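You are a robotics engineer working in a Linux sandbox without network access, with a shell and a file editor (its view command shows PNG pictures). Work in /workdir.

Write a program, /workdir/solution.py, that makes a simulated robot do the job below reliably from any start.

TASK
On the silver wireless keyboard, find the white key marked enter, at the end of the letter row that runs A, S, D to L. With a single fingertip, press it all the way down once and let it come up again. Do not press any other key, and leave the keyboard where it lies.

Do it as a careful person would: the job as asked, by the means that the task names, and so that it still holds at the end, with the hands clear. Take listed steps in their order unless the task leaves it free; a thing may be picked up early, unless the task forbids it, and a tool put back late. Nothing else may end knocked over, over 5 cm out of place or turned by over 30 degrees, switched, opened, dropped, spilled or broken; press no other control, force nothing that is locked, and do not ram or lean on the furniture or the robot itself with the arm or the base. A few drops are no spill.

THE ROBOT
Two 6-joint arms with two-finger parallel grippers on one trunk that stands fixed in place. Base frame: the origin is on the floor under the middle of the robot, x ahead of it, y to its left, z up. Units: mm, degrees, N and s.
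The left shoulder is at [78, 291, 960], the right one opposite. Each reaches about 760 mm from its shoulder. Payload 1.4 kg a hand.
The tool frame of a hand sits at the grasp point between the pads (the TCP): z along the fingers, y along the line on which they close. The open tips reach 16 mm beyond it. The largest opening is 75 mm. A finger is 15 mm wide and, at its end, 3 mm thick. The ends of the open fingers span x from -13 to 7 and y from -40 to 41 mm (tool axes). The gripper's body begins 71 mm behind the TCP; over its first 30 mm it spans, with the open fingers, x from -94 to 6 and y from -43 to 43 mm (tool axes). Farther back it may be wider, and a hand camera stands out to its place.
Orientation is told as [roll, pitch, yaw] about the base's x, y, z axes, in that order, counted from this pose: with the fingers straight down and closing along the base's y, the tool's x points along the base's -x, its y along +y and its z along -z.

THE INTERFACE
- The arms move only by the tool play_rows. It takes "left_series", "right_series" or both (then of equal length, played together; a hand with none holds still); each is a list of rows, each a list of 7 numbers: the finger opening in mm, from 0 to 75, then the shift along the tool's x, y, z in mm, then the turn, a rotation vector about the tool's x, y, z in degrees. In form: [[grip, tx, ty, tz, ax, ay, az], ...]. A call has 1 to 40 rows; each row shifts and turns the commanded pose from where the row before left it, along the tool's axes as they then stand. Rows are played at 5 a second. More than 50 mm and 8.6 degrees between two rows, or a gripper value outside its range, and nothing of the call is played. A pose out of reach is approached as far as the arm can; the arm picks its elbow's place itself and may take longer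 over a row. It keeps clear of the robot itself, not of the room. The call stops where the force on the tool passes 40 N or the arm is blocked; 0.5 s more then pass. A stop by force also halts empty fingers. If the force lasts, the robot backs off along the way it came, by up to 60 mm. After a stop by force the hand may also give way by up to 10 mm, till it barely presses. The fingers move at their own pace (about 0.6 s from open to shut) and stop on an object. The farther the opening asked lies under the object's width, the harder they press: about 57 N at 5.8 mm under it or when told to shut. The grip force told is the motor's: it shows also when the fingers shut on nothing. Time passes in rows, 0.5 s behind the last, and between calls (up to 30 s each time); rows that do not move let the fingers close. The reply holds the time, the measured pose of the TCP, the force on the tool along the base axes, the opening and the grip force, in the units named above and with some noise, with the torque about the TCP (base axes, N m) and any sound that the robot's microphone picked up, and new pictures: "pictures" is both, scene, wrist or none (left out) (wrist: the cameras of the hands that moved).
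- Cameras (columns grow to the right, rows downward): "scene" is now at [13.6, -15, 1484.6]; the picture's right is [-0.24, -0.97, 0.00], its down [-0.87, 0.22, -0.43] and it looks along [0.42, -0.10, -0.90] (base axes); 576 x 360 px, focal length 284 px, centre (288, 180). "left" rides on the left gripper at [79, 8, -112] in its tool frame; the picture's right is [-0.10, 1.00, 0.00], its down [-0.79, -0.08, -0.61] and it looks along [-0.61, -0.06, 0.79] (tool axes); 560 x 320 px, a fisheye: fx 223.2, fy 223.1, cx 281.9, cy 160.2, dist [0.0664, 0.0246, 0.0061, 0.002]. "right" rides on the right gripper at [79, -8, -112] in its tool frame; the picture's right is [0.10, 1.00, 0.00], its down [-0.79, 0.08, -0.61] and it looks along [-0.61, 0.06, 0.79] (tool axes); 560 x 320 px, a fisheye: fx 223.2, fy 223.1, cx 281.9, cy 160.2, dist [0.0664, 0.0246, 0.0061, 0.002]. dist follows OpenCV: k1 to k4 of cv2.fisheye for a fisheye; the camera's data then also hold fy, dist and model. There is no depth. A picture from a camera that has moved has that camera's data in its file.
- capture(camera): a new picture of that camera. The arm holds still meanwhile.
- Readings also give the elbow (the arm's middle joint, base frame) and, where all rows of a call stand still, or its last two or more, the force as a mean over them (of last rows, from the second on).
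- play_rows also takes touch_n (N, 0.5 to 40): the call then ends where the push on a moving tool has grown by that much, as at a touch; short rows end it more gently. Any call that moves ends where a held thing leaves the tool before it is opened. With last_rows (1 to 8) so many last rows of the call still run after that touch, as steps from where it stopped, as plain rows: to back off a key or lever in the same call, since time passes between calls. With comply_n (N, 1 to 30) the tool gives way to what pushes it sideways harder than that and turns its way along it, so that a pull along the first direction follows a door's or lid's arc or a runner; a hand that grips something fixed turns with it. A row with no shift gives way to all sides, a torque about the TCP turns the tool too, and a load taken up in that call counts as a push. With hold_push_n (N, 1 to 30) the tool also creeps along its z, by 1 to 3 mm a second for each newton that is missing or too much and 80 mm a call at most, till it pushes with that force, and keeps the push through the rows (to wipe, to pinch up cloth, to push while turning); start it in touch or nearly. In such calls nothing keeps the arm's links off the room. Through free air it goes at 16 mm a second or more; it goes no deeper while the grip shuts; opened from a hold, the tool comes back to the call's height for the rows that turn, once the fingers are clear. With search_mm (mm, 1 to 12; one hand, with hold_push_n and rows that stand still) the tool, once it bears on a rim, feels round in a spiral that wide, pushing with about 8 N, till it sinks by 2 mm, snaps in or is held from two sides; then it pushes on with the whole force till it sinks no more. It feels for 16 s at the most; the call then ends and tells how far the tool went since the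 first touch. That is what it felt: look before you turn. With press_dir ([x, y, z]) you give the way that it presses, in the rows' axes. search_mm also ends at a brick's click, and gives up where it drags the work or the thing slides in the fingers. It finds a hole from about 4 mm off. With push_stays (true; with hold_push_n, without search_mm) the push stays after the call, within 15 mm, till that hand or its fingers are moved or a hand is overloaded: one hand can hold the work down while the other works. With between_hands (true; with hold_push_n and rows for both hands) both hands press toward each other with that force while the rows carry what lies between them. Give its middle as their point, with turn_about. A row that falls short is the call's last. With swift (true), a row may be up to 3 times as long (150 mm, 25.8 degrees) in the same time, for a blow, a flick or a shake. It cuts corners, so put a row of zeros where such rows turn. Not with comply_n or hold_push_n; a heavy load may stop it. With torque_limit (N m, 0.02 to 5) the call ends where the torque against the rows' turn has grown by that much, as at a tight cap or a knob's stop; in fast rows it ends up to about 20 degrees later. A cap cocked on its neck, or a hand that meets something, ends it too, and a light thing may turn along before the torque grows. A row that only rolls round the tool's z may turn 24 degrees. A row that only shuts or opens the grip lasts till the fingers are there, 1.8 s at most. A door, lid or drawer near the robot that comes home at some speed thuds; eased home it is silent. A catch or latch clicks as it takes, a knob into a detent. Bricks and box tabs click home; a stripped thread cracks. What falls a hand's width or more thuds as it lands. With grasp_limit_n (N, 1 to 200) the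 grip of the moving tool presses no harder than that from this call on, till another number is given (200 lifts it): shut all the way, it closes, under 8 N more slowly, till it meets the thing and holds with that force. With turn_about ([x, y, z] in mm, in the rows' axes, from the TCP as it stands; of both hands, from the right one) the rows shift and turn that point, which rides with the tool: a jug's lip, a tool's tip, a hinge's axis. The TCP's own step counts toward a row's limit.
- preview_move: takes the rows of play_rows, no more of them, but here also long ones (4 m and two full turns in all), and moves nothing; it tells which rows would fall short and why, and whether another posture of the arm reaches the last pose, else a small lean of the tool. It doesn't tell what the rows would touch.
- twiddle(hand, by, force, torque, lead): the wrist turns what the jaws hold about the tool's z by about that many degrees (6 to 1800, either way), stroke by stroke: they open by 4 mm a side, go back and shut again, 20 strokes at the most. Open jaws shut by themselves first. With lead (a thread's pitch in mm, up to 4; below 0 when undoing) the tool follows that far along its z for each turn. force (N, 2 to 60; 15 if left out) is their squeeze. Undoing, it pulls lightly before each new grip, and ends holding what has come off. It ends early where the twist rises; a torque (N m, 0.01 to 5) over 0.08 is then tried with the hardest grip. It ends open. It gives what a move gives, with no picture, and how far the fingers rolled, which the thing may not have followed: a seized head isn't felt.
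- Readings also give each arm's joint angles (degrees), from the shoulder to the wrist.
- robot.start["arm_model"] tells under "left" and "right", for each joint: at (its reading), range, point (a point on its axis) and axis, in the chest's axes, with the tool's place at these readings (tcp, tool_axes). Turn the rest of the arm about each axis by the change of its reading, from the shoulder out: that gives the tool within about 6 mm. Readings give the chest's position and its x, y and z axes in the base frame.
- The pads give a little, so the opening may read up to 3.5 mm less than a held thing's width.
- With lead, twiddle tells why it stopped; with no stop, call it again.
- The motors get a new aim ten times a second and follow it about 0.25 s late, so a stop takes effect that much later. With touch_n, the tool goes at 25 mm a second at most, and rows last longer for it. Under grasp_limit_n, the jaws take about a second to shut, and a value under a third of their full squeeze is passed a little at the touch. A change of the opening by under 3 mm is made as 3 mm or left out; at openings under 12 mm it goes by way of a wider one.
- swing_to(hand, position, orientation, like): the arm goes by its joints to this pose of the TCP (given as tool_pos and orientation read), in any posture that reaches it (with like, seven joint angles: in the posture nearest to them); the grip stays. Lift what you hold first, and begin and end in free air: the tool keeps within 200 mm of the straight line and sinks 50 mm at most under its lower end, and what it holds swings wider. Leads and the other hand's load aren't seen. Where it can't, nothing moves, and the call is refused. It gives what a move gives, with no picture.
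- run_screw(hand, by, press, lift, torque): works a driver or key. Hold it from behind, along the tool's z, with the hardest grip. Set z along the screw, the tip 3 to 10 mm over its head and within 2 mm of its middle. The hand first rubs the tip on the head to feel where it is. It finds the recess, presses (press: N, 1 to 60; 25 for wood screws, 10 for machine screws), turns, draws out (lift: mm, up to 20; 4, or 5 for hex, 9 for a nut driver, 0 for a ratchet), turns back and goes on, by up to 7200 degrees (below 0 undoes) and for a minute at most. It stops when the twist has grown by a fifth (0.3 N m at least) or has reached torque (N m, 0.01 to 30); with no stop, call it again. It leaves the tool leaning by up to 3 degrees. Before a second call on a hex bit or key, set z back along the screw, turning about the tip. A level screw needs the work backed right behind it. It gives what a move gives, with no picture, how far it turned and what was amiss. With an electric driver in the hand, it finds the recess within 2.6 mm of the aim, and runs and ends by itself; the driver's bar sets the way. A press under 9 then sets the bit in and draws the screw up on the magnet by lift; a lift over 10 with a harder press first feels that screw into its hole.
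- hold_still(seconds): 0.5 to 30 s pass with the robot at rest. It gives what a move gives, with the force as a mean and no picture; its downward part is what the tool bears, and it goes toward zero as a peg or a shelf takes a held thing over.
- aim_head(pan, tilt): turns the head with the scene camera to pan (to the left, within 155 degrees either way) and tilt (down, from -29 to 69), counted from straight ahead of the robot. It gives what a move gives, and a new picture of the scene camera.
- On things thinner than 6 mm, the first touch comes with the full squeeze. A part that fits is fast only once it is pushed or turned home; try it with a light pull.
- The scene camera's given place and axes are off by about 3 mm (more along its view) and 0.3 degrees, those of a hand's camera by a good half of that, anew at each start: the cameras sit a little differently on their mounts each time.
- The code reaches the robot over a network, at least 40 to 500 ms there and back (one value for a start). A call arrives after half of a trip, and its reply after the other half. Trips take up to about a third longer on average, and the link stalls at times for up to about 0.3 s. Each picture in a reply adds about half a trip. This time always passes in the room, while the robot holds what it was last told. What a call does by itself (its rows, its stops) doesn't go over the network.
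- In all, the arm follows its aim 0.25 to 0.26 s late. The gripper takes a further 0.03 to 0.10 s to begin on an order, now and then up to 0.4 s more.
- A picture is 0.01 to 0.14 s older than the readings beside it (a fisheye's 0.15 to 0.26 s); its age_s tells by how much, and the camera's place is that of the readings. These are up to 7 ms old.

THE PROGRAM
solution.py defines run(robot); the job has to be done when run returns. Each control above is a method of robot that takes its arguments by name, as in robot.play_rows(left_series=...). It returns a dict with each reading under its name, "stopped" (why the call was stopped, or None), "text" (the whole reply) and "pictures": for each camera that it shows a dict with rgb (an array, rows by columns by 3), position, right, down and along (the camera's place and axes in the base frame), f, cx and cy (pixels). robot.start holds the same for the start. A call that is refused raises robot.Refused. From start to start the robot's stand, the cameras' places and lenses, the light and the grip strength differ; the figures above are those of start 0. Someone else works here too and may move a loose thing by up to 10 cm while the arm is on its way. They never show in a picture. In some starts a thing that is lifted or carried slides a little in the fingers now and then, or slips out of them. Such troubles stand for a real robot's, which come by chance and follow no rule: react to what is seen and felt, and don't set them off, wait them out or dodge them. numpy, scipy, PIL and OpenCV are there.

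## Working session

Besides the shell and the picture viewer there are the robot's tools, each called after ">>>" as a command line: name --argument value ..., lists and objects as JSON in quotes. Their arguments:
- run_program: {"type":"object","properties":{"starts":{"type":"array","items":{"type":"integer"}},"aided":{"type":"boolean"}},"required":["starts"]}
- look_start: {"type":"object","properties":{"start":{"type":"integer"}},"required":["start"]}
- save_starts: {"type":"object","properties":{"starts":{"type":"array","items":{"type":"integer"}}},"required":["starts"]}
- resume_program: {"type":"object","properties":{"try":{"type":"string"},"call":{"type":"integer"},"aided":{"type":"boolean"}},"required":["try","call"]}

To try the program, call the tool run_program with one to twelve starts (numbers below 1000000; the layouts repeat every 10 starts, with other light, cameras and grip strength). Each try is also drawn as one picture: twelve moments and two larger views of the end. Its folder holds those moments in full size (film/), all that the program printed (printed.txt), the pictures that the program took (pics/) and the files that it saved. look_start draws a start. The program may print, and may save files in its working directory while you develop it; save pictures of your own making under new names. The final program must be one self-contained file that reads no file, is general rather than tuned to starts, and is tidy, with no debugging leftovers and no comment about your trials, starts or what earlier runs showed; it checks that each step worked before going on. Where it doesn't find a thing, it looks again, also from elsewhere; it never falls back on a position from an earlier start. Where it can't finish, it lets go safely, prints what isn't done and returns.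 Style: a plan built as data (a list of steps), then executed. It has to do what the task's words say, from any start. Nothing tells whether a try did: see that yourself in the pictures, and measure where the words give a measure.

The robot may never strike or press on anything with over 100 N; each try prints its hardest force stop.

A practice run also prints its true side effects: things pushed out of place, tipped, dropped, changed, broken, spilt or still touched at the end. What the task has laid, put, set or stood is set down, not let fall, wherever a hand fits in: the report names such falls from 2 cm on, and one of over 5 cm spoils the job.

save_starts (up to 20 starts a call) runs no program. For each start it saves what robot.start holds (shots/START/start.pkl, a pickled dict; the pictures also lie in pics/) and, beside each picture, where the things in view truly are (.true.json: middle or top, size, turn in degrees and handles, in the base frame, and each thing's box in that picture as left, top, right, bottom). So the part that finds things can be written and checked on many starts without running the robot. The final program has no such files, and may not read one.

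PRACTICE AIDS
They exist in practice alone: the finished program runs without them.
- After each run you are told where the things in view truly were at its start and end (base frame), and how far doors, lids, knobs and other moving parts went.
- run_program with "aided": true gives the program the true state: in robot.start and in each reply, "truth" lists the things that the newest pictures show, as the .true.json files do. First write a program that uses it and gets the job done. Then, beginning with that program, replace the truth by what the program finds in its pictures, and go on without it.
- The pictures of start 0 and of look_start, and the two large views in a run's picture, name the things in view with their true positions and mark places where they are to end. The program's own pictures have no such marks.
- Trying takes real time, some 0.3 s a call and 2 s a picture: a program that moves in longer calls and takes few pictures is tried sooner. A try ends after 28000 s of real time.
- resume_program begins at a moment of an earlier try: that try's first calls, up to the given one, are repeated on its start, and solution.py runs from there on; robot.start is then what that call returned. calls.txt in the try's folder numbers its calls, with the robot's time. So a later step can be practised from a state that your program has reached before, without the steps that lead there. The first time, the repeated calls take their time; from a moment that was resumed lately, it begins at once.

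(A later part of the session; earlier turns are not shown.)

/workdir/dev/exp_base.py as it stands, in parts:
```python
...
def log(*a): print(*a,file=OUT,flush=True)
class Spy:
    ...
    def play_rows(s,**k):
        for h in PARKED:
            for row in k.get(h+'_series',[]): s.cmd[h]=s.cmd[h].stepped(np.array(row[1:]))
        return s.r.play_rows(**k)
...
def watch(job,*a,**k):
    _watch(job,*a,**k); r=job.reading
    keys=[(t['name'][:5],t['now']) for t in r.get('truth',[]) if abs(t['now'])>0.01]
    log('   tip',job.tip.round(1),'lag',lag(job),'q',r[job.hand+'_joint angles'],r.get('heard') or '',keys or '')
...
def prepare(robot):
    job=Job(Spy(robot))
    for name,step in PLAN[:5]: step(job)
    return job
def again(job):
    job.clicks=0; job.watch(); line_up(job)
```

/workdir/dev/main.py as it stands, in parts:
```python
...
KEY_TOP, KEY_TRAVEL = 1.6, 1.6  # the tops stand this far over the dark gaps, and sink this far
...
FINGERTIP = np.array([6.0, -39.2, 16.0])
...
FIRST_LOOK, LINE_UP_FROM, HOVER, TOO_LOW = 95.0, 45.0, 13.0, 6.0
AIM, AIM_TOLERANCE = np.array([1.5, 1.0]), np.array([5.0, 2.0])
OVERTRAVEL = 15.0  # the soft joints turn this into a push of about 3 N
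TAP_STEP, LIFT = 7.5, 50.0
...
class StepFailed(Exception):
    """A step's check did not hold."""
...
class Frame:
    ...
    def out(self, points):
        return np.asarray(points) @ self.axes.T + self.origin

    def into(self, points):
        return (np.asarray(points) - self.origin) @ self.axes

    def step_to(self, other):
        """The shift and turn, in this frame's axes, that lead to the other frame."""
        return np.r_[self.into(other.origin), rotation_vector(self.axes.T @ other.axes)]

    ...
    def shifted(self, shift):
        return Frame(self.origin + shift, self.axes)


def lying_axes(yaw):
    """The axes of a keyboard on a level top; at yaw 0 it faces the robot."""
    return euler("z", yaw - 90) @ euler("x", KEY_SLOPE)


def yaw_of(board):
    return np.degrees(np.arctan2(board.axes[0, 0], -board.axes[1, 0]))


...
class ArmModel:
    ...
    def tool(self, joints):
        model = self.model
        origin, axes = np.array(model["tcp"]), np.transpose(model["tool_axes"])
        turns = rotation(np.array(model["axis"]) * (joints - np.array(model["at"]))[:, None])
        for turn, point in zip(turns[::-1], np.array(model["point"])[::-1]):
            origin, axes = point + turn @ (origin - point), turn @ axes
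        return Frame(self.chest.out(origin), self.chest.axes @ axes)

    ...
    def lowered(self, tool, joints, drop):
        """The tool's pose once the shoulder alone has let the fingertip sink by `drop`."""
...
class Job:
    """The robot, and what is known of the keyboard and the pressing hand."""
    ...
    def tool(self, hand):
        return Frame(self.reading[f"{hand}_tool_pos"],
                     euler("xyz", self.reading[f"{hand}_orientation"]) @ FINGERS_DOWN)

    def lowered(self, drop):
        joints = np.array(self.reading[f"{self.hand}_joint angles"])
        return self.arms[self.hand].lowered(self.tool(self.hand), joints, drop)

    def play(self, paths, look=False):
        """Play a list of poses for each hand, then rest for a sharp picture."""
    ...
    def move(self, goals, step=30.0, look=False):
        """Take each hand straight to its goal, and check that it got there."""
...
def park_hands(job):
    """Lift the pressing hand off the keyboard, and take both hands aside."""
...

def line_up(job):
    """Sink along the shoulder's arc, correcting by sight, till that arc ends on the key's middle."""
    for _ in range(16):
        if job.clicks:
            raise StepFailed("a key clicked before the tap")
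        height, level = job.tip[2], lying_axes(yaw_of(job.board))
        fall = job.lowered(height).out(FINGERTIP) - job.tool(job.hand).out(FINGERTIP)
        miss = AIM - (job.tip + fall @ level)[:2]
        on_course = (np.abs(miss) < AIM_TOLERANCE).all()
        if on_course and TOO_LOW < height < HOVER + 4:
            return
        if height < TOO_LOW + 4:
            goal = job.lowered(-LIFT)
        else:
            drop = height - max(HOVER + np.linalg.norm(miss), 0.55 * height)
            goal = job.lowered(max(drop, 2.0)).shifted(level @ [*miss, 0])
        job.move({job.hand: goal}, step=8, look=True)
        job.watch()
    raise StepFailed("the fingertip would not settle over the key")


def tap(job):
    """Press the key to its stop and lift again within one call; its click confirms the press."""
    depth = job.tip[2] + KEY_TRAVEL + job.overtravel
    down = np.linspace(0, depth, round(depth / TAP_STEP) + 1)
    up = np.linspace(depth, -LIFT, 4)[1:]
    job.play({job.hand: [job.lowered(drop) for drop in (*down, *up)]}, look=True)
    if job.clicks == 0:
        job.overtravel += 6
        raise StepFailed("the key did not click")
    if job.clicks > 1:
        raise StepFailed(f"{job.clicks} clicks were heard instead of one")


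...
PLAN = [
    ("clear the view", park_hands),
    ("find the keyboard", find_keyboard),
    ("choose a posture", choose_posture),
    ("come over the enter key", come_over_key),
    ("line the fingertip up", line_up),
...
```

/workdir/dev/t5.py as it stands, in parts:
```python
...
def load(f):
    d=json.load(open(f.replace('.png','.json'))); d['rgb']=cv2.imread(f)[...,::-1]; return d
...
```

```bash
cd /workdir; grep rest runs/009_start103/exp.txt; echo; grep rest runs/009_start102/exp.txt | head -8; echo; grep -B1 -A2 TAP runs/009_start103/exp.txt | grep -v rest | grep -v '^--' | awk '/TAP/{getline r; print prev, "|", $0, "|", r; next} {prev=$0}' | cut -c1-200
```

```text
      rest 17.5 [655.8, -10.6, 824.0] [41.5, 0.3, -80.6] [24.7, 63.0, 0.0, 58.1, 18.3, 99.8, 101.8] [1.8, 1.0, 1.3]
      rest 19.0 [655.9, -10.7, 823.9] [41.5, 0.3, -80.6] [24.7, 63.0, 0.0, 58.1, 18.3, 99.8, 101.8] [1.1, 1.2, 0.7]
      rest 20.1 [655.9, -10.8, 823.9] [41.5, 0.3, -80.6] [24.7, 63.0, 0.0, 58.2, 18.3, 99.8, 101.8] [1.6, 1.0, 0.3]
      rest 21.2 [655.9, -10.9, 823.8] [41.5, 0.3, -80.6] [24.7, 63.0, 0.0, 58.2, 18.3, 99.8, 101.8] [1.4, 1.6, 0.8]
      rest 22.2 [655.8, -10.9, 823.7] [41.5, 0.3, -80.6] [24.7, 63.0, 0.0, 58.2, 18.3, 99.8, 101.8] [0.6, 0.7, -0.1]
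      rest 23.3 [655.8, -11.0, 823.7] [41.5, 0.3, -80.6] [24.7, 63.0, 0.0, 58.2, 18.3, 99.8, 101.8] [1.3, 1.3, 0.8]
      rest 29.2 [657.5, -11.3, 835.7] [42.5, 0.5, -80.6] [24.6, 61.7, 0.0, 58.6, 18.1, 99.8, 101.6] [2.7, 0.9, -2.4]
      rest 30.4 [657.6, -11.3, 835.7] [42.5, 0.6, -80.6] [24.5, 61.7, 0.0, 58.6, 18.1, 99.7, 101.6] [1.9, 1.0, -2.1]
      rest 31.5 [657.6, -11.4, 835.8] [42.5, 0.6, -80.6] [24.5, 61.7, 0.0, 58.6, 18.1, 99.7, 101.6] [1.7, 1.8, -1.8]
      rest 32.5 [657.7, -11.4, 836.0] [42.5, 0.6, -80.6] [24.5, 61.7, 0.0, 58.5, 18.1, 99.7, 101.6] [1.6, 1.7, -1.7]
      rest 33.8 [657.8, -11.4, 836.2] [42.5, 0.6, -80.6] [24.5, 61.7, 0.0, 58.5, 18.1, 99.7, 101.6] [1.8, 1.4, -0.9]
      rest 34.9 [657.9, -11.4, 836.4] [42.5, 0.6, -80.6] [24.5, 61.7, 0.0, 58.5, 18.1, 99.7, 101.6] [1.5, 1.5, -0.7]

      rest 17.0 [554.4, -13.7, 804.0] [36.7, 0.5, -80.5] [29.2, 46.8, 0.0, 91.6, 6.5, 101.2, 106.3] [-5.1, -2.5, 0.8]
      rest 18.4 [554.5, -13.8, 804.1] [36.7, 0.5, -80.5] [29.1, 46.8, 0.0, 91.6, 6.5, 101.2, 106.3] [-2.2, -1.9, 1.3]
      rest 19.5 [554.5, -13.9, 804.1] [36.7, 0.5, -80.5] [29.1, 46.8, 0.0, 91.6, 6.5, 101.2, 106.3] [-2.6, 0.0, 1.3]
      rest 20.6 [554.5, -13.9, 804.1] [36.7, 0.5, -80.5] [29.1, 46.8, 0.0, 91.6, 6.5, 101.2, 106.3] [-1.2, -0.9, 1.0]
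      rest 21.7 [554.6, -13.9, 804.0] [36.7, 0.5, -80.5] [29.1, 46.8, 0.0, 91.6, 6.5, 101.2, 106.3] [-2.8, -0.4, 1.5]
      rest 22.7 [554.6, -13.9, 804.0] [36.7, 0.5, -80.5] [29.1, 46.8, 0.0, 91.6, 6.5, 101.2, 106.3] [-2.2, -1.5, 2.3]
      rest 28.6 [559.9, -12.1, 821.0] [38.4, 1.3, -80.5] [29.0, 45.2, 0.0, 91.3, 6.4, 101.0, 106.3] [1.3, 1.1, -0.2]
      rest 29.7 [559.7, -11.7, 821.2] [38.4, 1.3, -80.5] [29.0, 45.2, 0.0, 91.4, 6.4, 101.0, 106.3] [3.6, 2.1, -0.9]

 | TAP step 1.5 |    tip [-3.   5.  15.8] lag [ 0.13  0.96 -0.57  0.62  0.1   0.11] q [25.4, 62.7, 0.0, 58.9, 17.8, 100.1, 102.2]  
 | TAP step 3 | RESULT 3 1
   tip [ 1.2  4.5 12.4] lag [-0.26  0.78 -0.22  0.27 -0.23  0.03] q [24.7, 62.7, 0.0, 59.3, 17.7, 99.8, 101.5]   | TAP step 5 | RESULT 5 1
   tip [ 2.1  5.1 12.9] lag [ 0.24  0.96 -1.23  1.04  0.12  0.38] q [25.0, 62.5, 0.0, 59.6, 17.4, 99.9, 101.7]   | TAP step 1.5 | RESULT 1.5 1
   tip [-1.   5.9 15.8] lag [ 0.04  0.78 -0.29  0.28 -0.14 -0.05] q [25.1, 62.7, 0.0, 58.6, 18.1, 100.1, 102.1]   | TAP step 3 | RESULT 3 1
   tip [-1.5  7.1 17. ] lag [-0.07  0.57 -0.17  0.11 -0.27 -0.09] q [25.2, 63.0, 0.0, 58.1, 18.5, 100.2, 102.1]   | TAP step 5 | RESULT 5 2
   tip [ 0.2  4.  11.8] lag [-0.22  0.45  0.44  0.06 -0.42 -0.16] q [25.2, 62.7, 0.0, 59.4, 17.5, 100.3, 102.0]   | TAP step 1.5 | RESULT 1.5 1
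   tip [-0.4  4.5 16.4] lag [-0.25  1.23 -1.31  0.82 -0.47 -0.29] q [25.0, 62.0, 0.0, 60.3, 17.3, 100.2, 102.0]   | TAP step 3 | RESULT 3 1
   tip [-1.4  6.4 16.6] lag [-0.21  1.12 -0.91  0.58 -0.4  -0.3 ] q [24.9, 62.6, 0.0, 58.6, 18.1, 100.1, 102.0]   | TAP step 5 | RESULT 5 2
   tip [-0.2  5.4 14.9] lag [-0.18  1.22 -0.44  0.49 -0.38 -0.02] q [25.0, 62.8, 0.0, 58.8, 17.9, 100.2, 101.8]   | TAP step 1.5 | RESULT 1.5 1
   tip [ 0.5  3.5 13.6] lag [-0.15 -1.07 -1.07  0.59 -0.34 -0.  ] q [25.0, 62.2, 0.0, 59.8, 17.5, 100.1, 101.8] click  | TAP step 3 | RESULT 3 0
   tip [ 1.2  4.8 13.1] lag [-0.1   1.05 -1.08  0.48 -0.52 -0.18] q [25.1, 62.8, 0.0, 58.9, 18.1, 100.4, 102.1]   | TAP step 5 | RESULT 5 2
   tip [-0.5  5.9 13.3] lag [ 0.02  1.43 -1.44  1.29 -0.38 -0.14] q [25.3, 62.9, 0.0, 58.8, 17.7, 100.4, 102.3]   | TAP step 1.5 | RESULT 1.5 1
   tip [-0.8  4.4 12.5] lag [-0.24  1.63 -1.98  1.31 -0.63 -0.53] q [25.2, 62.8, 0.0, 59.1, 17.8, 100.5, 102.4]   | TAP step 3 | RESULT 3 1
   tip [-0.2  3.7 10.4] lag [-0.53  2.06 -3.16  1.73 -0.83 -0.75] q [25.0, 63.1, 0.0, 58.8, 18.0, 100.4, 102.2]   | TAP step 5 | RESULT 5 2
   tip [ 0.3  7.5 16.8] lag [-0.16  0.22 -2.77  1.71 -0.29 -0.19] q [24.6, 62.3, 0.0, 58.3, 18.0, 99.9, 101.7] click, click  | TAP step 1.5 | RESULT 1.5 0
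   tip [ 0.8  4.8 15.7] lag [ 0.01  1.91 -2.36  1.16 -0.48 -0.33] q [25.2, 62.4, 0.0, 59.2, 18.0, 100.6, 102.4]   | TAP step 3 | RESULT 3 1
   tip [ 0.1  3.4 12.7] lag [-0.06  1.95 -2.77  1.56 -0.61 -0.44] q [25.3, 62.7, 0.0, 59.6, 17.6, 100.7, 102.5]   | TAP step 5 | RESULT 5 2
```

```bash
cd /workdir; python - <<'EOF'
s=open('dev/main.py').read()
a=s.index('def line_up(job):'); b=s.index('def tap(job):')
s=s[:a]+'''def line_up(job):
    """Correct by sight till the shoulder's arc ends on the key, then sink along that arc."""
    sinking = False
    for _ in range(30):
        if job.clicks:
            raise StepFailed("a key clicked before the tap")
        height, level = job.tip[2], lying_axes(yaw_of(job.board))
        fall = job.lowered(height).out(FINGERTIP) - job.tool(job.hand).out(FINGERTIP)
        miss = AIM - (job.tip + fall @ level)[:2]
        on_course = (np.abs(miss) < (LAND_WITHIN if height < HOVER + 6 else AIM_WITHIN)).all()
        if on_course and sinking and TOO_LOW < height < HOVER + 3:
            return
        if height < (TOO_LOW + 4 if on_course else HOVER):
            goal = job.lowered(-LIFT)
        elif on_course:
            goal = job.lowered(max(0.6 * (height - HOVER), 4.0))
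        else:
            drop = 0.6 * (height - HOVER - 8 - np.linalg.norm(miss))
            goal = job.lowered(max(drop, 0.0)).shifted(level @ [*miss, 0])
        job.move({job.hand: goal}, step=8, look=True)
        job.watch()
        sinking = on_course and job.tip[2] < height - 1.5
    raise StepFailed("the fingertip would not settle over the key")


'''+s[b:]
s=s.replace("AIM, AIM_TOLERANCE = np.array([1.5, 1.0]), np.array([5.0, 2.0])","AIM, AIM_WITHIN, LAND_WITHIN = np.array([[1.5, 1.0], [4.0, 2.0], [7.0, 3.0]])")
open('dev/main.py','w').write(s)
EOF
cat >> dev/exp_base.py <<'EOF'
def keyval(job):
    return {t['name'][:5]:round(t['now'],2) for t in job.reading.get('truth',[]) if abs(t.get('now',0))>0.01}
def redo(job):
    n=[0]
    try: again(job)
    except StepFailed as e:
        log('FAILED',e); print(e); job.clicks=0; job.move({job.hand:job.lowered(-50)},look=True); again(job)
EOF
cat > dev/e7.py <<'EOF'
def run(robot):
    job=prepare(robot)
    res={}
    for k,(step,ot) in enumerate(((5,3),(5,8),(5,15))*6):
        depth=job.tip[2]+KEY_TRAVEL+ot
        log('TAP step',step,ot)
        down=np.linspace(0,depth,round(depth/step)+1)
        job.play({job.hand:[job.lowered(d) for d in down]},look=True); c1=job.clicks
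        job.watch(); kv=keyval(job); h=job.tip[2]
        job.play({job.hand:[job.lowered(d) for d in np.linspace(0,-LIFT-ot,4)]},look=True); c2=job.clicks-c1
        log('RESULT',step,ot,c1,c2,kv); res.setdefault((step,ot),[]).append(f"{c1}+{c2}@{kv.get('enter',0)}")
        redo(job)
    for k,v in res.items(): print(k,*v)
    park_hands(job)
EOF
cat dev/main.py dev/exp_base.py dev/e7.py > solution.py
```

```text
(no output)
```

>>> run_program --starts '[103,107,102]' --aided true

```text
start 103: the program ran to its end; ended at 234 s after 149 calls; force stops 0; side effects: none; picture: runs/010_start103/film.png
truly, at the start (base frame, mm): enter key middle [627.0, -15.0, 749.0], slid to -0.0 (shut 0.0, open 2.0); space key middle [589.0, 100.0, 746.0], slid to -0.0 (shut 0.0, open 2.0); back arrow key middle [589.0, 12.0, 746.0], slid to -0.0 (shut 0.0, open 2.0); alt key middle [589.0, 193.0, 746.0], slid to -0.0 (shut 0.0, open 2.0); letter v key middle [608.0, 124.0, 748.0], slid to -0.0 (shut 0.0, open 2.0); up arrow key middle [608.0, -20.0, 748.0], slid to -0.0 (shut 0.0, open 2.0); control key middle [589.0, 222.0, 746.0], slid to -0.0 (shut 0.0, open 2.0); shift key middle [608.0, 214.0, 748.0], slid to -0.0 (shut 0.0, open 2.0); close bracket key middle [645.0, -22.0, 750.0], slid to -0.0 (shut 0.0, open 2.0)
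truly, at the end (base frame, mm): enter key middle [627.0, -15.0, 749.0], slid to -0.0 (shut 0.0, open 2.0); control key middle [590.0, 222.0, 746.0], slid to -0.0 (shut 0.0, open 2.0); alt key middle [590.0, 193.0, 746.0], slid to -0.0 (shut 0.0, open 2.0); shift key middle [608.0, 215.0, 748.0], slid to -0.0 (shut 0.0, open 2.0); caps key middle [627.0, 219.0, 749.0], slid to -0.0 (shut 0.0, open 2.0); tab key middle [645.0, 222.0, 750.0], slid to -0.0 (shut 0.0, open 2.0); space key middle [590.0, 100.0, 746.0], slid to -0.0 (shut 0.0, open 2.0); letter v key middle [608.0, 124.0, 748.0], slid to -0.0 (shut 0.0, open 2.0)
truly, parts that move: enter key slides from 0 (shut) to 2 (open) mm: -0 at the start, -0 to 1.6 on the way, -0 at the end; space key slides from 0 (shut) to 2 (open) mm: -0 at the start, -0 to -0 on the way, -0 at the end; back arrow key slides from 0 (shut) to 2 (open) mm: -0 at the start, -0 to -0 on the way, -0 at the end; alt key slides from 0 (shut) to 2 (open) mm: -0 at the start, -0 to -0 on the way, -0 at the end; letter v key slides from 0 (shut) to 2 (open) mm: -0 at the start, -0 to -0 on the way, -0 at the end; up arrow key slides from 0 (shut) to 2 (open) mm: -0 at the start, -0 to -0 on the way, -0 at the end; control key slides from 0 (shut) to 2 (open) mm: -0 at the start, -0 to -0 on the way, -0 at the end; shift key slides from 0 (shut) to 2 (open) mm: -0 at the start, -0 to -0 on the way, -0 at the end
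enter key seen at [621.  -4. 764.]
pressing with the right hand, leaning 40 degrees
(5, 3) 0+0@0.4 0+0@0.5 0+0@0 0+0@0 0+0@0.2 0+0@0.4
(5, 8) 1+0@1.6 1+0@1.2 1+0@1.5 0+0@0.2 2+0@1.4 1+0@1.6
(5, 15) 1+0@1.6 1+0@1.6 1+0@1.6 1+0@1.6 1+0@1.6 1+0@1.6

start 107: the program ran to its end; ended at 264 s after 132 calls; force stops 0; side effects: none; picture: runs/010_start107/film.png
truly, at the start (base frame, mm): enter key middle [627.0, -15.0, 749.0], slid to -0.0 (shut 0.0, open 2.0); forward arrow key middle [589.0, -27.0, 746.0], slid to -0.0 (shut 0.0, open 2.0); down arrow key middle [589.0, -7.0, 746.0], slid to -0.0 (shut 0.0, open 2.0); alt key middle [589.0, 193.0, 746.0], slid to -0.0 (shut 0.0, open 2.0); space key middle [589.0, 100.0, 746.0], slid to -0.0 (shut 0.0, open 2.0); up arrow key middle [608.0, -20.0, 748.0], slid to -0.0 (shut 0.0, open 2.0); control key middle [589.0, 222.0, 746.0], slid to -0.0 (shut 0.0, open 2.0); slash key middle [608.0, 7.0, 748.0], slid to -0.0 (shut 0.0, open 2.0); shift key middle [608.0, 214.0, 748.0], slid to -0.0 (shut 0.0, open 2.0); full stop key middle [608.0, 27.0, 748.0], slid to -0.0 (shut 0.0, open 2.0); caps key middle [627.0, 219.0, 749.0], slid to -0.0 (shut 0.0, open 2.0); close bracket key middle [645.0, -22.0, 750.0], slid to -0.0 (shut 0.0, open 2.0); open bracket key middle [645.0, 2.0, 750.0], slid to -0.0 (shut 0.0, open 2.0); tab key middle [645.0, 222.0, 750.0], slid to -0.0 (shut 0.0, open 2.0); backspace key middle [664.0, -17.0, 752.0], slid to -0.0 (shut 0.0, open 2.0); wireless keyboard middle [640.0, 100.0, 747.0], turned -90.0 degrees
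truly, at the end (base frame, mm): enter key middle [627.0, -14.0, 749.0], slid to -0.0 (shut 0.0, open 2.0); control key middle [590.0, 222.0, 746.0], slid to -0.0 (shut 0.0, open 2.0); alt key middle [590.0, 193.0, 746.0], slid to -0.0 (shut 0.0, open 2.0); shift key middle [608.0, 215.0, 748.0], slid to -0.0 (shut 0.0, open 2.0); caps key middle [627.0, 220.0, 749.0], slid to -0.0 (shut 0.0, open 2.0); letter c key middle [608.0, 144.0, 748.0], slid to -0.0 (shut 0.0, open 2.0); tab key middle [645.0, 222.0, 750.0], slid to -0.0 (shut 0.0, open 2.0); space key middle [590.0, 100.0, 746.0], slid to -0.0 (shut 0.0, open 2.0)
truly, parts that move: enter key slides from 0 (shut) to 2 (open) mm: -0 at the start, -0 to 1.6 on the way, -0 at the end; forward arrow key slides from 0 (shut) to 2 (open) mm: -0 at the start, -0 to -0 on the way, -0 at the end; down arrow key slides from 0 (shut) to 2 (open) mm: -0 at the start, -0 to -0 on the way, -0 at the end; alt key slides from 0 (shut) to 2 (open) mm: -0 at the start, -0 to -0 on the way, -0 at the end; space key slides from 0 (shut) to 2 (open) mm: -0 at the start, -0 to -0 on the way, -0 at the end; up arrow key slides from 0 (shut) to 2 (open) mm: -0 at the start, -0 to -0 on the way, -0 at the end; control key slides from 0 (shut) to 2 (open) mm: -0 at the start, -0 to -0 on the way, -0 at the end; slash key slides from 0 (shut) to 2 (open) mm: -0 at the start, -0 to -0 on the way, -0 at the end
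enter key seen at [623. -12. 756.]
pressing with the right hand, leaning 40 degrees
(5, 3) 0+0@0.1 0+0@0.5 0+0@0 0+0@0 0+0@0 0+0@0.5
(5, 8) 1+0@1.6 1+0@1.6 1+0@1.6 2+0@1.5 1+0@1.0 1+0@1.2
(5, 15) 1+1@1.6 1+0@1.6 1+1@1.6 1+1@1.5 3+0@1.6 2+0@1.6

start 102: the program ran to its end; ended at 194 s after 117 calls; force stops 0; side effects: none; picture: runs/010_start102/film.png
truly, at the start (base frame, mm): enter key middle [527.0, -15.0, 749.0], slid to -0.0 (shut 0.0, open 2.0); space key middle [489.0, 100.0, 746.0], slid to -0.0 (shut 0.0, open 2.0); alt key middle [489.0, 193.0, 746.0], slid to -0.0 (shut 0.0, open 2.0); letter v key middle [508.0, 124.0, 748.0], slid to -0.0 (shut 0.0, open 2.0); letter c key middle [508.0, 144.0, 748.0], slid to -0.0 (shut 0.0, open 2.0); letter b key middle [508.0, 105.0, 748.0], slid to -0.0 (shut 0.0, open 2.0); letter x key middle [508.0, 163.0, 748.0], slid to -0.0 (shut 0.0, open 2.0); letter n key middle [508.0, 85.0, 748.0], slid to -0.0 (shut 0.0, open 2.0); control key middle [489.0, 222.0, 746.0], slid to -0.0 (shut 0.0, open 2.0); letter z key middle [508.0, 183.0, 748.0], slid to -0.0 (shut 0.0, open 2.0); letter m key middle [508.0, 66.0, 748.0], slid to -0.0 (shut 0.0, open 2.0); comma key middle [508.0, 46.0, 748.0], slid to -0.0 (shut 0.0, open 2.0); letter f key middle [527.0, 134.0, 749.0], slid to -0.0 (shut 0.0, open 2.0); letter g key middle [527.0, 115.0, 749.0], slid to -0.0 (shut 0.0, open 2.0); shift key middle [508.0, 214.0, 748.0], slid to -0.0 (shut 0.0, open 2.0); letter d key middle [527.0, 154.0, 749.0], slid to -0.0 (shut 0.0, open 2.0)
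truly, at the end (base frame, mm): enter key middle [527.0, -14.0, 749.0], slid to -0.0 (shut 0.0, open 2.0); control key middle [490.0, 222.0, 746.0], slid to -0.0 (shut 0.0, open 2.0); alt key middle [490.0, 193.0, 746.0], slid to -0.0 (shut 0.0, open 2.0); shift key middle [508.0, 215.0, 748.0], slid to -0.0 (shut 0.0, open 2.0); caps key middle [527.0, 220.0, 749.0], slid to -0.0 (shut 0.0, open 2.0); letter z key middle [508.0, 183.0, 748.0], slid to -0.0 (shut 0.0, open 2.0); letter a key middle [527.0, 193.0, 749.0], slid to -0.0 (shut 0.0, open 2.0); letter x key middle [508.0, 164.0, 748.0], slid to -0.0 (shut 0.0, open 2.0); tab key middle [545.0, 222.0, 750.0], slid to -0.0 (shut 0.0, open 2.0); letter s key middle [527.0, 173.0, 749.0], slid to -0.0 (shut 0.0, open 2.0); letter c key middle [508.0, 144.0, 748.0], slid to -0.0 (shut 0.0, open 2.0); letter q key middle [546.0, 198.0, 750.0], slid to -0.0 (shut 0.0, open 2.0); number one key middle [564.0, 227.0, 752.0], slid to -0.0 (shut 0.0, open 2.0); letter d key middle [527.0, 154.0, 749.0], slid to -0.0 (shut 0.0, open 2.0); letter w key middle [546.0, 178.0, 750.0], slid to -0.0 (shut 0.0, open 2.0); number two key middle [564.0, 208.0, 752.0], slid to -0.0 (shut 0.0, open 2.0)
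truly, parts that move: enter key slides from 0 (shut) to 2 (open) mm: -0 at the start, -0 to 1.6 on the way, -0 at the end; space key slides from 0 (shut) to 2 (open) mm: -0 at the start, -0 to -0 on the way, -0 at the end; alt key slides from 0 (shut) to 2 (open) mm: -0 at the start, -0 to -0 on the way, -0 at the end; letter v key slides from 0 (shut) to 2 (open) mm: -0 at the start, -0 to -0 on the way, -0 at the end; letter c key slides from 0 (shut) to 2 (open) mm: -0 at the start, -0 to -0 on the way, -0 at the end; letter b key slides from 0 (shut) to 2 (open) mm: -0 at the start, -0 to -0 on the way, -0 at the end; letter x key slides from 0 (shut) to 2 (open) mm: -0 at the start, -0 to -0 on the way, -0 at the end; letter n key slides from 0 (shut) to 2 (open) mm: -0 at the start, -0 to -0 on the way, -0 at the end
enter key seen at [522.  -8. 750.]
pressing with the right hand, leaning 35 degrees
(5, 3) 0+0@0.4 0+0@0.9 0+0@0.7 1+1@1.6 1+0@1.0 1+0@1.6
(5, 8) 1+0@1.6 1+0@1.6 1+0@1.6 1+0@1.6 1+0@1.6 1+0@1.6
(5, 15) 1+0@1.6 1+0@1.6 1+0@1.6 2+0@1.6 1+0@1.6 1+0@1.6
```

```bash
cd /workdir; sed -n 1,75p runs/010_start107/exp.txt | sed 's/, 0.0,/,/; s/^ *//' | cut -c1-150
```

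```text
tip [ -5.6  20.6 104.1] lag [ 0.14  0.63  0.9  -0.79  0.34  0.45] q [24.5, 55.9, 56.9, 23.2, 99.4, 101.1]  
tip [-5.7 16.7 42.9] lag [ 0.1   0.62  0.84 -0.74  0.25  0.35] q [24.4, 60.3, 62.8, 13.0, 99.4, 101.1]  
tip [-3.4 11.  23.6] lag [ 0.08  0.65  0.38 -0.33  0.18  0.13] q [24.5, 61.9, 63.3, 12.6, 99.4, 101.3]  
tip [-2.8  9.4 18.4] lag [ 0.02  0.77  0.22 -0.14  0.14  0.22] q [24.5, 62.4, 63.3, 12.5, 99.4, 101.3]  
tip [-2.1  7.7 13.9] lag [ 0.04  0.78  0.24 -0.2   0.16  0.24] q [24.5, 62.7, 63.3, 12.5, 99.4, 101.3]  
TAP step 5 3
tip [ 0.   1.8 -3. ] lag [ 0.01  0.8   0.41 -0.32  0.15  0.22] q [24.5, 64.4, 63.2, 12.6, 99.4, 101.3]  [('enter', 0.1)]
RESULT 5 3 0 0 {'enter': 0.1}
tip [-3.3 11.7 24.9] lag [ 0.07 -1.54  0.86 -0.73  0.16  0.13] q [24.5, 61.8, 62.8, 13.0, 99.5, 101.3]  
tip [-4.7 13.8 26.6] lag [ 0.08 -0.79  0.67 -0.32  0.18  0.12] q [24.5, 61.8, 62.8, 12.6, 99.4, 101.3]  
tip [-1.3  6.7 18.4] lag [-0.02 -1.5   1.09 -0.82 -0.02  0.04] q [24.4, 61.5, 64.6, 12.1, 99.5, 101.3]  
tip [-1.   5.7 16.4] lag [-0.08 -1.15  0.54 -0.26 -0.05 -0.  ] q [24.4, 61.5, 65.2, 11.4, 99.5, 101.3]  
tip [-0.4  4.8 15.4] lag [-0.06 -0.81  0.51 -0.5   0.01  0.1 ] q [24.5, 61.6, 65.2, 11.7, 99.5, 101.3]  
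tip [-0.9  5.7 16.1] lag [-0.08 -0.47  0.59 -0.36 -0.1   0.05] q [24.4, 61.6, 65.2, 11.6, 99.5, 101.3]  
tip [-1.   5.5 16.1] lag [-0.08 -0.15  0.64 -0.45 -0.01 -0.03] q [24.5, 61.6, 65.2, 11.5, 99.5, 101.3]  
tip [-0.9  5.4 15.9] lag [-0.03  0.25  0.41 -0.14 -0.    0.02] q [24.4, 61.6, 65.3, 11.4, 99.4, 101.3]  
tip [-0.7  5.  15.1] lag [-0.03  0.66  0.13  0.1  -0.    0.02] q [24.4, 61.6, 65.6, 11.1, 99.5, 101.3]  
tip [-0.1  4.1 12.7] lag [ 0.    0.76  0.23 -0.03  0.    0.06] q [24.4, 61.8, 65.6, 11.2, 99.5, 101.3]  
TAP step 5 8
tip [ 2.3 -2.5 -4.7] lag [-0.    1.21  0.08  0.11  0.02  0.05] q [24.4, 63.4, 65.7, 11.1, 99.4, 101.3] click [('enter', 1.6)]
RESULT 5 8 1 0 {'enter': 1.6}
tip [-1.9  8.  25.9] lag [ 0.03 -1.23  0.57 -0.5   0.17  0.06] q [24.4, 60.5, 65.3, 11.6, 99.4, 101.3]  
tip [-2.1  8.6 26.4] lag [-0.06 -0.63 -0.38  0.08  0.01 -0.06] q [24.3, 60.6, 65.2, 11.6, 99.3, 101.3]  
tip [-2.7  9.6 29.2] lag [-0.11  0.13  0.1  -0.31  0.03 -0.01] q [24.4, 60.6, 64.6, 12.0, 99.4, 101.3]  
tip [-2.9 10.  26.9] lag [-0.1   0.65  0.2  -0.13  0.06 -0.01] q [24.4, 60.9, 64.6, 11.8, 99.4, 101.3]  
tip [-2.3  8.  18.7] lag [-0.11  0.58  0.3  -0.02  0.02  0.01] q [24.4, 61.8, 64.4, 11.7, 99.4, 101.3]  
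tip [-1.7  7.1 15.1] lag [-0.08  0.61  0.32 -0.02 -0.04 -0.02] q [24.4, 62.1, 64.4, 11.7, 99.4, 101.3]  
TAP step 5 15
tip [ 0.8 -0.1 -4.7] lag [-0.13  1.59  0.3   0.12 -0.01 -0.1 ] q [24.4, 64.1, 64.5, 11.5, 99.4, 101.3] click [('enter', 1.6)]
RESULT 5 15 1 1 {'enter': 1.6}
tip [-2.6  9.6 26. ] lag [-0.07 -1.11  0.1  -0.16  0.01 -0.07] q [24.4, 60.9, 64.5, 11.9, 99.4, 101.3] click 
tip [-2.6  9.7 26.1] lag [-0.1  -0.4  -0.01 -0.05 -0.01 -0.09] q [24.4, 60.9, 64.6, 11.8, 99.4, 101.3]  
tip [-2.7 10.2 26.4] lag [-0.06  0.3  -0.01  0.08 -0.   -0.04] q [24.3, 60.9, 64.6, 11.6, 99.4, 101.3]  
tip [-2.5  9.1 22.7] lag [-0.07  0.58  0.25 -0.24  0.02 -0.07] q [24.4, 61.3, 64.5, 11.9, 99.4, 101.3]  
tip [-1.6  7.5 17.8] lag [-0.07  0.69  0.16 -0.13  0.02 -0.07] q [24.4, 61.8, 64.5, 11.9, 99.4, 101.3]  
tip [-1.   6.  14.3] lag [-0.11  0.71  0.2  -0.24  0.01 -0.09] q [24.4, 62.2, 64.4, 12.0, 99.4, 101.3]  
TAP step 5 3
tip [ 0.9  0.5 -3.3] lag [-0.05  0.61  0.54 -0.36  0.07 -0.05] q [24.4, 64.1, 64.1, 12.1, 99.4, 101.3]  [('enter', 0.5)]
RESULT 5 3 0 0 {'enter': 0.5}
tip [-2.4 10.1 26.2] lag [-0.02 -1.29  0.55 -0.57  0.06 -0.05] q [24.3, 61.0, 64.1, 12.3, 99.3, 101.3]  
tip [-2.8 10.8 27.2] lag [-0.09 -0.49  0.33 -0.23 -0.03 -0.07] q [24.4, 61.0, 64.2, 12.1, 99.4, 101.3]  
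tip [-2.7 10.8 26.6] lag [-0.14  0.23  0.13 -0.07 -0.11 -0.05] q [24.4, 61.1, 64.4, 11.9, 99.5, 101.3]  
tip [-2.1  9.3 22.6] lag [-0.07  0.55  0.44 -0.37 -0.05  0.  ] q [24.3, 61.4, 64.2, 12.0, 99.4, 101.3]  
tip [-1.7  8.  18. ] lag [-0.06  0.63  0.29 -0.05  0.01 -0.04] q [24.3, 61.9, 64.3, 11.9, 99.4, 101.3]  
tip [-1.1  6.9 14.5] lag [-0.04  0.66  0.25  0.03  0.01 -0.01] q [24.3, 62.2, 64.3, 11.8, 99.4, 101.3]  
TAP step 5 8
tip [ 1.7  0.  -4.9] lag [-0.09  1.08  0.15  0.16 -0.06 -0.01] q [24.4, 64.1, 64.4, 11.6, 99.4, 101.3] click [('enter', 1.6)]
RESULT 5 8 1 0 {'enter': 1.6}
tip [-2.3 10.6 26.7] lag [ 0.   -1.19  0.36 -0.3   0.06 -0.01] q [24.3, 61.0, 64.2, 12.0, 99.4, 101.3]  
tip [-2.6 11.1 27.2] lag [-0.05 -0.37  0.18  0.01 -0.02 -0.02] q [24.3, 61.0, 64.3, 11.8, 99.4, 101.3]  
tip [-2.8 11.5 27.1] lag [-0.08  0.25  0.36  0.01  0.03  0.03] q [24.4, 61.1, 64.2, 11.8, 99.4, 101.3]  
tip [-2.4  9.8 21.8] lag [-0.1   0.57  0.26  0.15  0.02  0.02] q [24.4, 61.6, 64.3, 11.7, 99.4, 101.3]  
tip [-1.3  7.5 15.9] lag [-0.07  0.56  0.12  0.15 -0.05 -0.  ] q [24.3, 62.1, 64.4, 11.7, 99.4, 101.3]  
TAP step 5 15
tip [ 1.2  0.9 -5. ] lag [-0.09  1.36  0.57 -0.04 -0.05 -0.  ] q [24.4, 64.3, 64.0, 11.8, 99.4, 101.3] click [('enter', 1.6)]
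RESULT 5 15 1 0 {'enter': 1.6}
tip [-2.4 10.1 27.2] lag [ 0.01 -1.11  0.08 -0.14  0.04  0.01] q [24.3, 60.8, 64.4, 12.0, 99.3, 101.3]  
tip [-1.9 10.  26.2] lag [-0.09 -0.35 -0.22  0.16 -0.1  -0.  ] q [24.4, 60.9, 64.7, 11.7, 99.4, 101.3]  
tip [-1.9 10.  26.2] lag [-0.02  0.38 -0.27  0.23  0.02 -0.01] q [24.3, 60.9, 64.7, 11.7, 99.4, 101.3]  
tip [-1.7  9.  22.7] lag [-0.03  0.69 -0.27  0.34  0.01 -0.  ] q [24.3, 61.3, 64.6, 11.6, 99.4, 101.2]  
tip [-1.   6.6 15.7] lag [-0.03  0.38  0.36 -0.36  0.03 -0.02] q [24.3, 62.1, 64.1, 12.1, 99.4, 101.3]  
TAP step 5 3
tip [ 1.6  0.6 -1.4] lag [-0.01  0.68  0.31 -0.39 -0.01  0.06] q [24.3, 63.7, 64.2, 12.1, 99.4, 101.3]  
RESULT 5 3 0 0 {}
tip [-3.1 12.7 30.9] lag [ 0.   -1.18  0.31  0.1  -0.01  0.03] q [24.3, 60.6, 64.3, 11.6, 99.4, 101.2]  
tip [-2.8 11.6 30.2] lag [ 0.06 -0.17  0.05  0.04  0.08  0.02] q [24.2, 60.7, 64.4, 11.8, 99.4, 101.2]  
tip [-2.5 11.5 29.4] lag [-0.05  0.71 -0.19 -0.06  0.09  0.02] q [24.3, 60.8, 64.6, 11.9, 99.3, 101.2]  
tip [-1.1  7.5 18.3] lag [-0.02  0.61  0.05 -0.14 -0.02  0.04] q [24.3, 61.6, 64.7, 11.8, 99.4, 101.2]  
tip [-0.2  5.9 14.8] lag [-0.03  0.63  0.15 -0.4  -0.    0.02] q [24.3, 62.2, 64.2, 12.3, 99.4, 101.2]  
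TAP step 5 8
tip [ 1.4  1.2 -4.8] lag [-0.01  0.63  0.77 -0.27  0.08 -0.02] q [24.3, 64.4, 63.8, 12.0, 99.4, 101.3] click [('enter', 1.6)]
RESULT 5 8 1 0 {'enter': 1.6}
tip [-3.1 12.3 25.3] lag [ 0.   -1.82  1.17 -0.48  0.01  0.02] q [24.3, 61.5, 63.2, 12.4, 99.3, 101.3]  
tip [-2.1 10.5 28.7] lag [-0.02 -1.47  1.05 -0.51  0.04 -0.05] q [24.3, 60.6, 64.8, 11.6, 99.3, 101.3]  
tip [-1.9  9.8 27.1] lag [ 0.01 -0.66  0.61 -0.12  0.09 -0.04] q [24.2, 60.6, 65.1, 11.3, 99.3, 101.3]  
```

```bash
cd /workdir; cat > dev/e8.py <<'EOF'
def run(robot):
    job=Job(Spy(robot))
    for name,step in PLAN[:4]: step(job)
    job.move({job.hand:job.lowered(-22)})
    h=job.hand; arm=job.arms[h]; R=[]
    q0=np.array(job.reading[h+'_joint angles']); T0=arm.tool(q0)
    def pose(d,j=1): return arm.tool(q0+d*np.eye(7)[j])
    def go(ds,tag,j=1):
        path=[pose(d,j) for d in ds]
        rows=[[75,*a.step_to(b).tolist()] for a,b in zip(path,path[1:])]
        r=job.robot.r.play_rows(**{h+'_series':rows+[[75,0,0,0,0,0,0]]}); job.reading=r
        R.append((tag,ds[-1],r[h+'_joint angles'],r[h+'_tool_pos'],r[h+'_orientation']))
    for i in range(6): go([0,0,0],'zero')
    for i in range(6): go([0.002*i,0.002*(i+1)],'tiny')
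    for i in range(14): go([0.05*i,0.05*(i+1)],'small+')
    for i in range(14,0,-1): go([0.05*i,0.05*(i-1)],'small-')
    for n in (1,3,12):
        for i in range(5):
            go(np.linspace(0,0.7,n+1),f'n{n}+'); go(np.linspace(0.7,0,n+1),f'n{n}-')
    pickle.dump(R,open('R.pkl','wb'))
    park_hands(job)
EOF
cat dev/main.py dev/exp_base.py dev/e8.py > solution.py
```

```text
(no output)
```

>>> run_program --starts '[107]' --aided true

```text
start 107: the program ran to its end; ended at 139 s after 78 calls; force stops 0; side effects: none; picture: runs/011_start107/film.png
truly, at the start (base frame, mm): enter key middle [627.0, -15.0, 749.0], slid to -0.0 (shut 0.0, open 2.0); forward arrow key middle [589.0, -27.0, 746.0], slid to -0.0 (shut 0.0, open 2.0); down arrow key middle [589.0, -7.0, 746.0], slid to -0.0 (shut 0.0, open 2.0); alt key middle [589.0, 193.0, 746.0], slid to -0.0 (shut 0.0, open 2.0); space key middle [589.0, 100.0, 746.0], slid to -0.0 (shut 0.0, open 2.0); up arrow key middle [608.0, -20.0, 748.0], slid to -0.0 (shut 0.0, open 2.0); control key middle [589.0, 222.0, 746.0], slid to -0.0 (shut 0.0, open 2.0); slash key middle [608.0, 7.0, 748.0], slid to -0.0 (shut 0.0, open 2.0); shift key middle [608.0, 214.0, 748.0], slid to -0.0 (shut 0.0, open 2.0); full stop key middle [608.0, 27.0, 748.0], slid to -0.0 (shut 0.0, open 2.0); caps key middle [627.0, 219.0, 749.0], slid to -0.0 (shut 0.0, open 2.0); close bracket key middle [645.0, -22.0, 750.0], slid to -0.0 (shut 0.0, open 2.0); open bracket key middle [645.0, 2.0, 750.0], slid to -0.0 (shut 0.0, open 2.0); tab key middle [645.0, 222.0, 750.0], slid to -0.0 (shut 0.0, open 2.0); backspace key middle [664.0, -17.0, 752.0], slid to -0.0 (shut 0.0, open 2.0); wireless keyboard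 middle [640.0, 100.0, 747.0], turned -90.0 degrees
truly, at the end (base frame, mm): enter key middle [627.0, -15.0, 749.0], slid to -0.0 (shut 0.0, open 2.0); control key middle [589.0, 222.0, 746.0], slid to -0.0 (shut 0.0, open 2.0); alt key middle [589.0, 193.0, 746.0], slid to -0.0 (shut 0.0, open 2.0); shift key middle [608.0, 214.0, 748.0], slid to -0.0 (shut 0.0, open 2.0); letter z key middle [608.0, 183.0, 748.0], slid to -0.0 (shut 0.0, open 2.0); caps key middle [627.0, 219.0, 749.0], slid to -0.0 (shut 0.0, open 2.0); tab key middle [645.0, 222.0, 750.0], slid to -0.0 (shut 0.0, open 2.0); space key middle [589.0, 100.0, 746.0], slid to -0.0 (shut 0.0, open 2.0)
truly, parts that move: enter key slides from 0 (shut) to 2 (open) mm: -0 at the start, -0 to -0 on the way, -0 at the end; forward arrow key slides from 0 (shut) to 2 (open) mm: -0 at the start, -0 to -0 on the way, -0 at the end; down arrow key slides from 0 (shut) to 2 (open) mm: -0 at the start, -0 to -0 on the way, -0 at the end; alt key slides from 0 (shut) to 2 (open) mm: -0 at the start, -0 to -0 on the way, -0 at the end; space key slides from 0 (shut) to 2 (open) mm: -0 at the start, -0 to -0 on the way, -0 at the end; up arrow key slides from 0 (shut) to 2 (open) mm: -0 at the start, -0 to -0 on the way, -0 at the end; control key slides from 0 (shut) to 2 (open) mm: -0 at the start, -0 to -0 on the way, -0 at the end; slash key slides from 0 (shut) to 2 (open) mm: -0 at the start, -0 to -0 on the way, -0 at the end
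enter key seen at [621. -12. 759.]
pressing with the right hand, leaning 40 degrees
```

```bash
cd /workdir; python - <<'EOF'
import pickle,numpy as np,itertools
R=pickle.load(open('runs/011_start107/R.pkl','rb'))
np.set_printoptions(precision=1,suppress=True,linewidth=200)
for tag,g in itertools.groupby(R,key=lambda r:r[0].rstrip('+-') if r[0][0]=='n' else r[0]):
    g=list(g); q=np.array([r[2] for r in g]); p=np.array([r[3] for r in g])
    print(tag)
    for n,j in (('sh',1),('el',3),('wr',4),('yw',5)): print('  ',n,q[:,j])
    print('   z',p[:,2]-800)
EOF
```

```text
zero
   sh [60.2 60.2 60.2 60.2 60.2 60.2]
   el [62.3 62.3 62.3 62.3 62.3 62.3]
   wr [13.4 13.4 13.4 13.4 13.4 13.4]
   yw [99.3 99.3 99.3 99.3 99.3 99.3]
   z [39.6 39.7 39.8 40.  40.  40.1]
tiny
   sh [60.2 60.2 60.2 60.1 60.1 60.1]
   el [62.3 62.3 62.3 62.3 62.3 62.3]
   wr [13.4 13.4 13.4 13.4 13.4 13.4]
   yw [99.3 99.3 99.3 99.3 99.3 99.3]
   z [40.2 40.3 40.4 40.5 40.5 40.6]
small+
   sh [60.1 60.1 60.1 60.1 60.1 60.1 60.1 60.1 60.1 60.1 60.1 60.1 60.1 60.1]
   el [62.3 62.3 62.3 62.3 62.4 62.4 62.5 62.5 62.5 62.5 62.7 62.7 62.6 62.6]
   wr [13.4 13.4 13.4 13.4 13.2 13.2 13.1 13.1 13.1 13.1 12.9 12.9 13.3 13.3]
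   yw [99.3 99.3 99.3 99.3 99.3 99.3 99.4 99.4 99.4 99.4 99.4 99.4 99.4 99.4]
   z [40.7 40.9 40.6 41.  41.3 41.3 40.9 40.9 40.9 41.  40.  40.  39.2 39.3]
small-
   sh [60.1 60.1 60.1 60.1 60.1 60.1 60.1 60.1 60.1 60.1 60.  60.  60.  60. ]
   el [62.6 62.6 62.6 62.6 62.6 62.6 62.6 62.6 62.5 62.4 62.6 62.6 62.6 62.6]
   wr [13.3 13.3 13.3 13.3 13.3 13.3 13.3 13.3 13.4 13.5 12.6 12.6 12.6 12.6]
   yw [99.4 99.4 99.4 99.4 99.4 99.4 99.4 99.4 99.4 99.4 99.4 99.4 99.4 99.4]
   z [39.4 39.5 39.6 39.8 39.9 39.9 40.  40.1 40.2 41.  42.1 42.4 42.1 42.2]
n1
   sh [60.  60.  60.  60.  60.  60.  60.  60.  60.  59.9]
   el [62.7 62.7 62.6 62.6 62.6 62.4 62.5 62.5 62.6 62.6]
   wr [12.6 13.  13.3 13.  13.1 13.4 13.  13.2 13.  13.2]
   yw [99.4 99.4 99.4 99.4 99.4 99.3 99.3 99.4 99.4 99.4]
   z [41.8 41.2 40.3 41.4 41.  41.3 42.5 42.2 41.5 41.5]
n3
   sh [60.  60.  60.  60.  59.9 59.9 60.  59.9 60.  59.9]
   el [62.6 62.6 62.5 62.  62.5 62.5 62.5 62.7 62.6 62.6]
   wr [13.  13.2 13.4 13.7 13.1 13.3 13.4 12.8 13.1 12.8]
   yw [99.4 99.4 99.4 99.4 99.4 99.4 99.4 99.4 99.4 99.4]
   z [41.3 41.3 40.9 44.  42.2 42.1 41.4 42.3 41.6 43. ]
n12
   sh [59.9 59.9 60.  59.9 59.9 59.9 59.9 59.9 60.  59.9]
   el [62.5 61.8 62.3 61.9 62.1 61.9 62.2 62.1 62.1 62.2]
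   wr [13.3 13.6 13.4 13.6 13.4 13.5 13.3 13.3 13.6 13.1]
   yw [99.4 99.4 99.4 99.4 99.4 99.4 99.4 99.4 99.4 99.4]
   z [41.5 45.8 43.  45.2 44.6 46.  43.9 44.8 43.3 44.8]
```

```bash
cd /workdir; cat >> dev/exp_base.py <<'EOF'
def ready(job):
    height, level = job.tip[2], lying_axes(yaw_of(job.board))
    fall = job.lowered(height).out(FINGERTIP) - job.tool(job.hand).out(FINGERTIP)
    miss = AIM - (job.tip + fall @ level)[:2]
    return (np.abs(miss)<LAND_WITHIN).all() and 8<height<17
def trial(job,poses,**kw):
    """play poses (from the present one), then come back to the start command"""
    back=[job.lowered(d) for d in (-50,-50,-40,-30,-20,-12,-6,-2,0,0,0)]
    path=[job.lowered(0)]+poses+back
    rows=[[75,*a.step_to(b).tolist()] for a,b in zip(path,path[1:])]
    job.reading=r=job.robot.play_rows(**{job.hand+'_series':rows},pictures='wrist',**kw)
    c=str(r.get('heard')).count('click')
    if r['stopped']: print('STOPPED',r['stopped'])
    b0=job.board; job.clicks=0; job.watch()
    log('RESULT',c,'board moved',b0.into(job.board.origin))
    if not ready(job):
        job.move({job.hand:job.lowered(-3)},look=True); redo(job)
    return c
def sweep(robot,variants,reps):
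    job=prepare(robot); res={}
    for k in range(reps):
        for name,f in variants.items():
            log('TAP',name)
            poses,kw=f(job)
            res.setdefault(name,[]).append(trial(job,poses,**kw))
    for k,v in res.items(): print(k,''.join(map(str,v)))
    park_hands(job)
def V(n=None,step=None,ot=15,dwell=1,up=45,**kw):
    def f(job):
        depth=job.tip[2]+KEY_TRAVEL+ot
        ds=list(np.linspace(0,depth,(n or round(depth/step))+1)[1:])+[depth]*dwell
        ds+=list(np.arange(depth-up,-50,-up))
        return [job.lowered(d) for d in ds],kw
    return f
EOF
cat > dev/e9.py <<'EOF'
def run(robot):
    sweep(robot,{'n1 ot12 d1':V(n=1,ot=12),'n1 ot20 d0':V(n=1,ot=20,dwell=0),'n1 ot20 d2':V(n=1,ot=20,dwell=2),
      'n2 ot18 d1':V(n=2,ot=18),'s1.5':V(step=1.5),'s3':V(step=3)},7)
EOF
cat dev/main.py dev/exp_base.py dev/e9.py > solution.py
```

```text
(no output)
```

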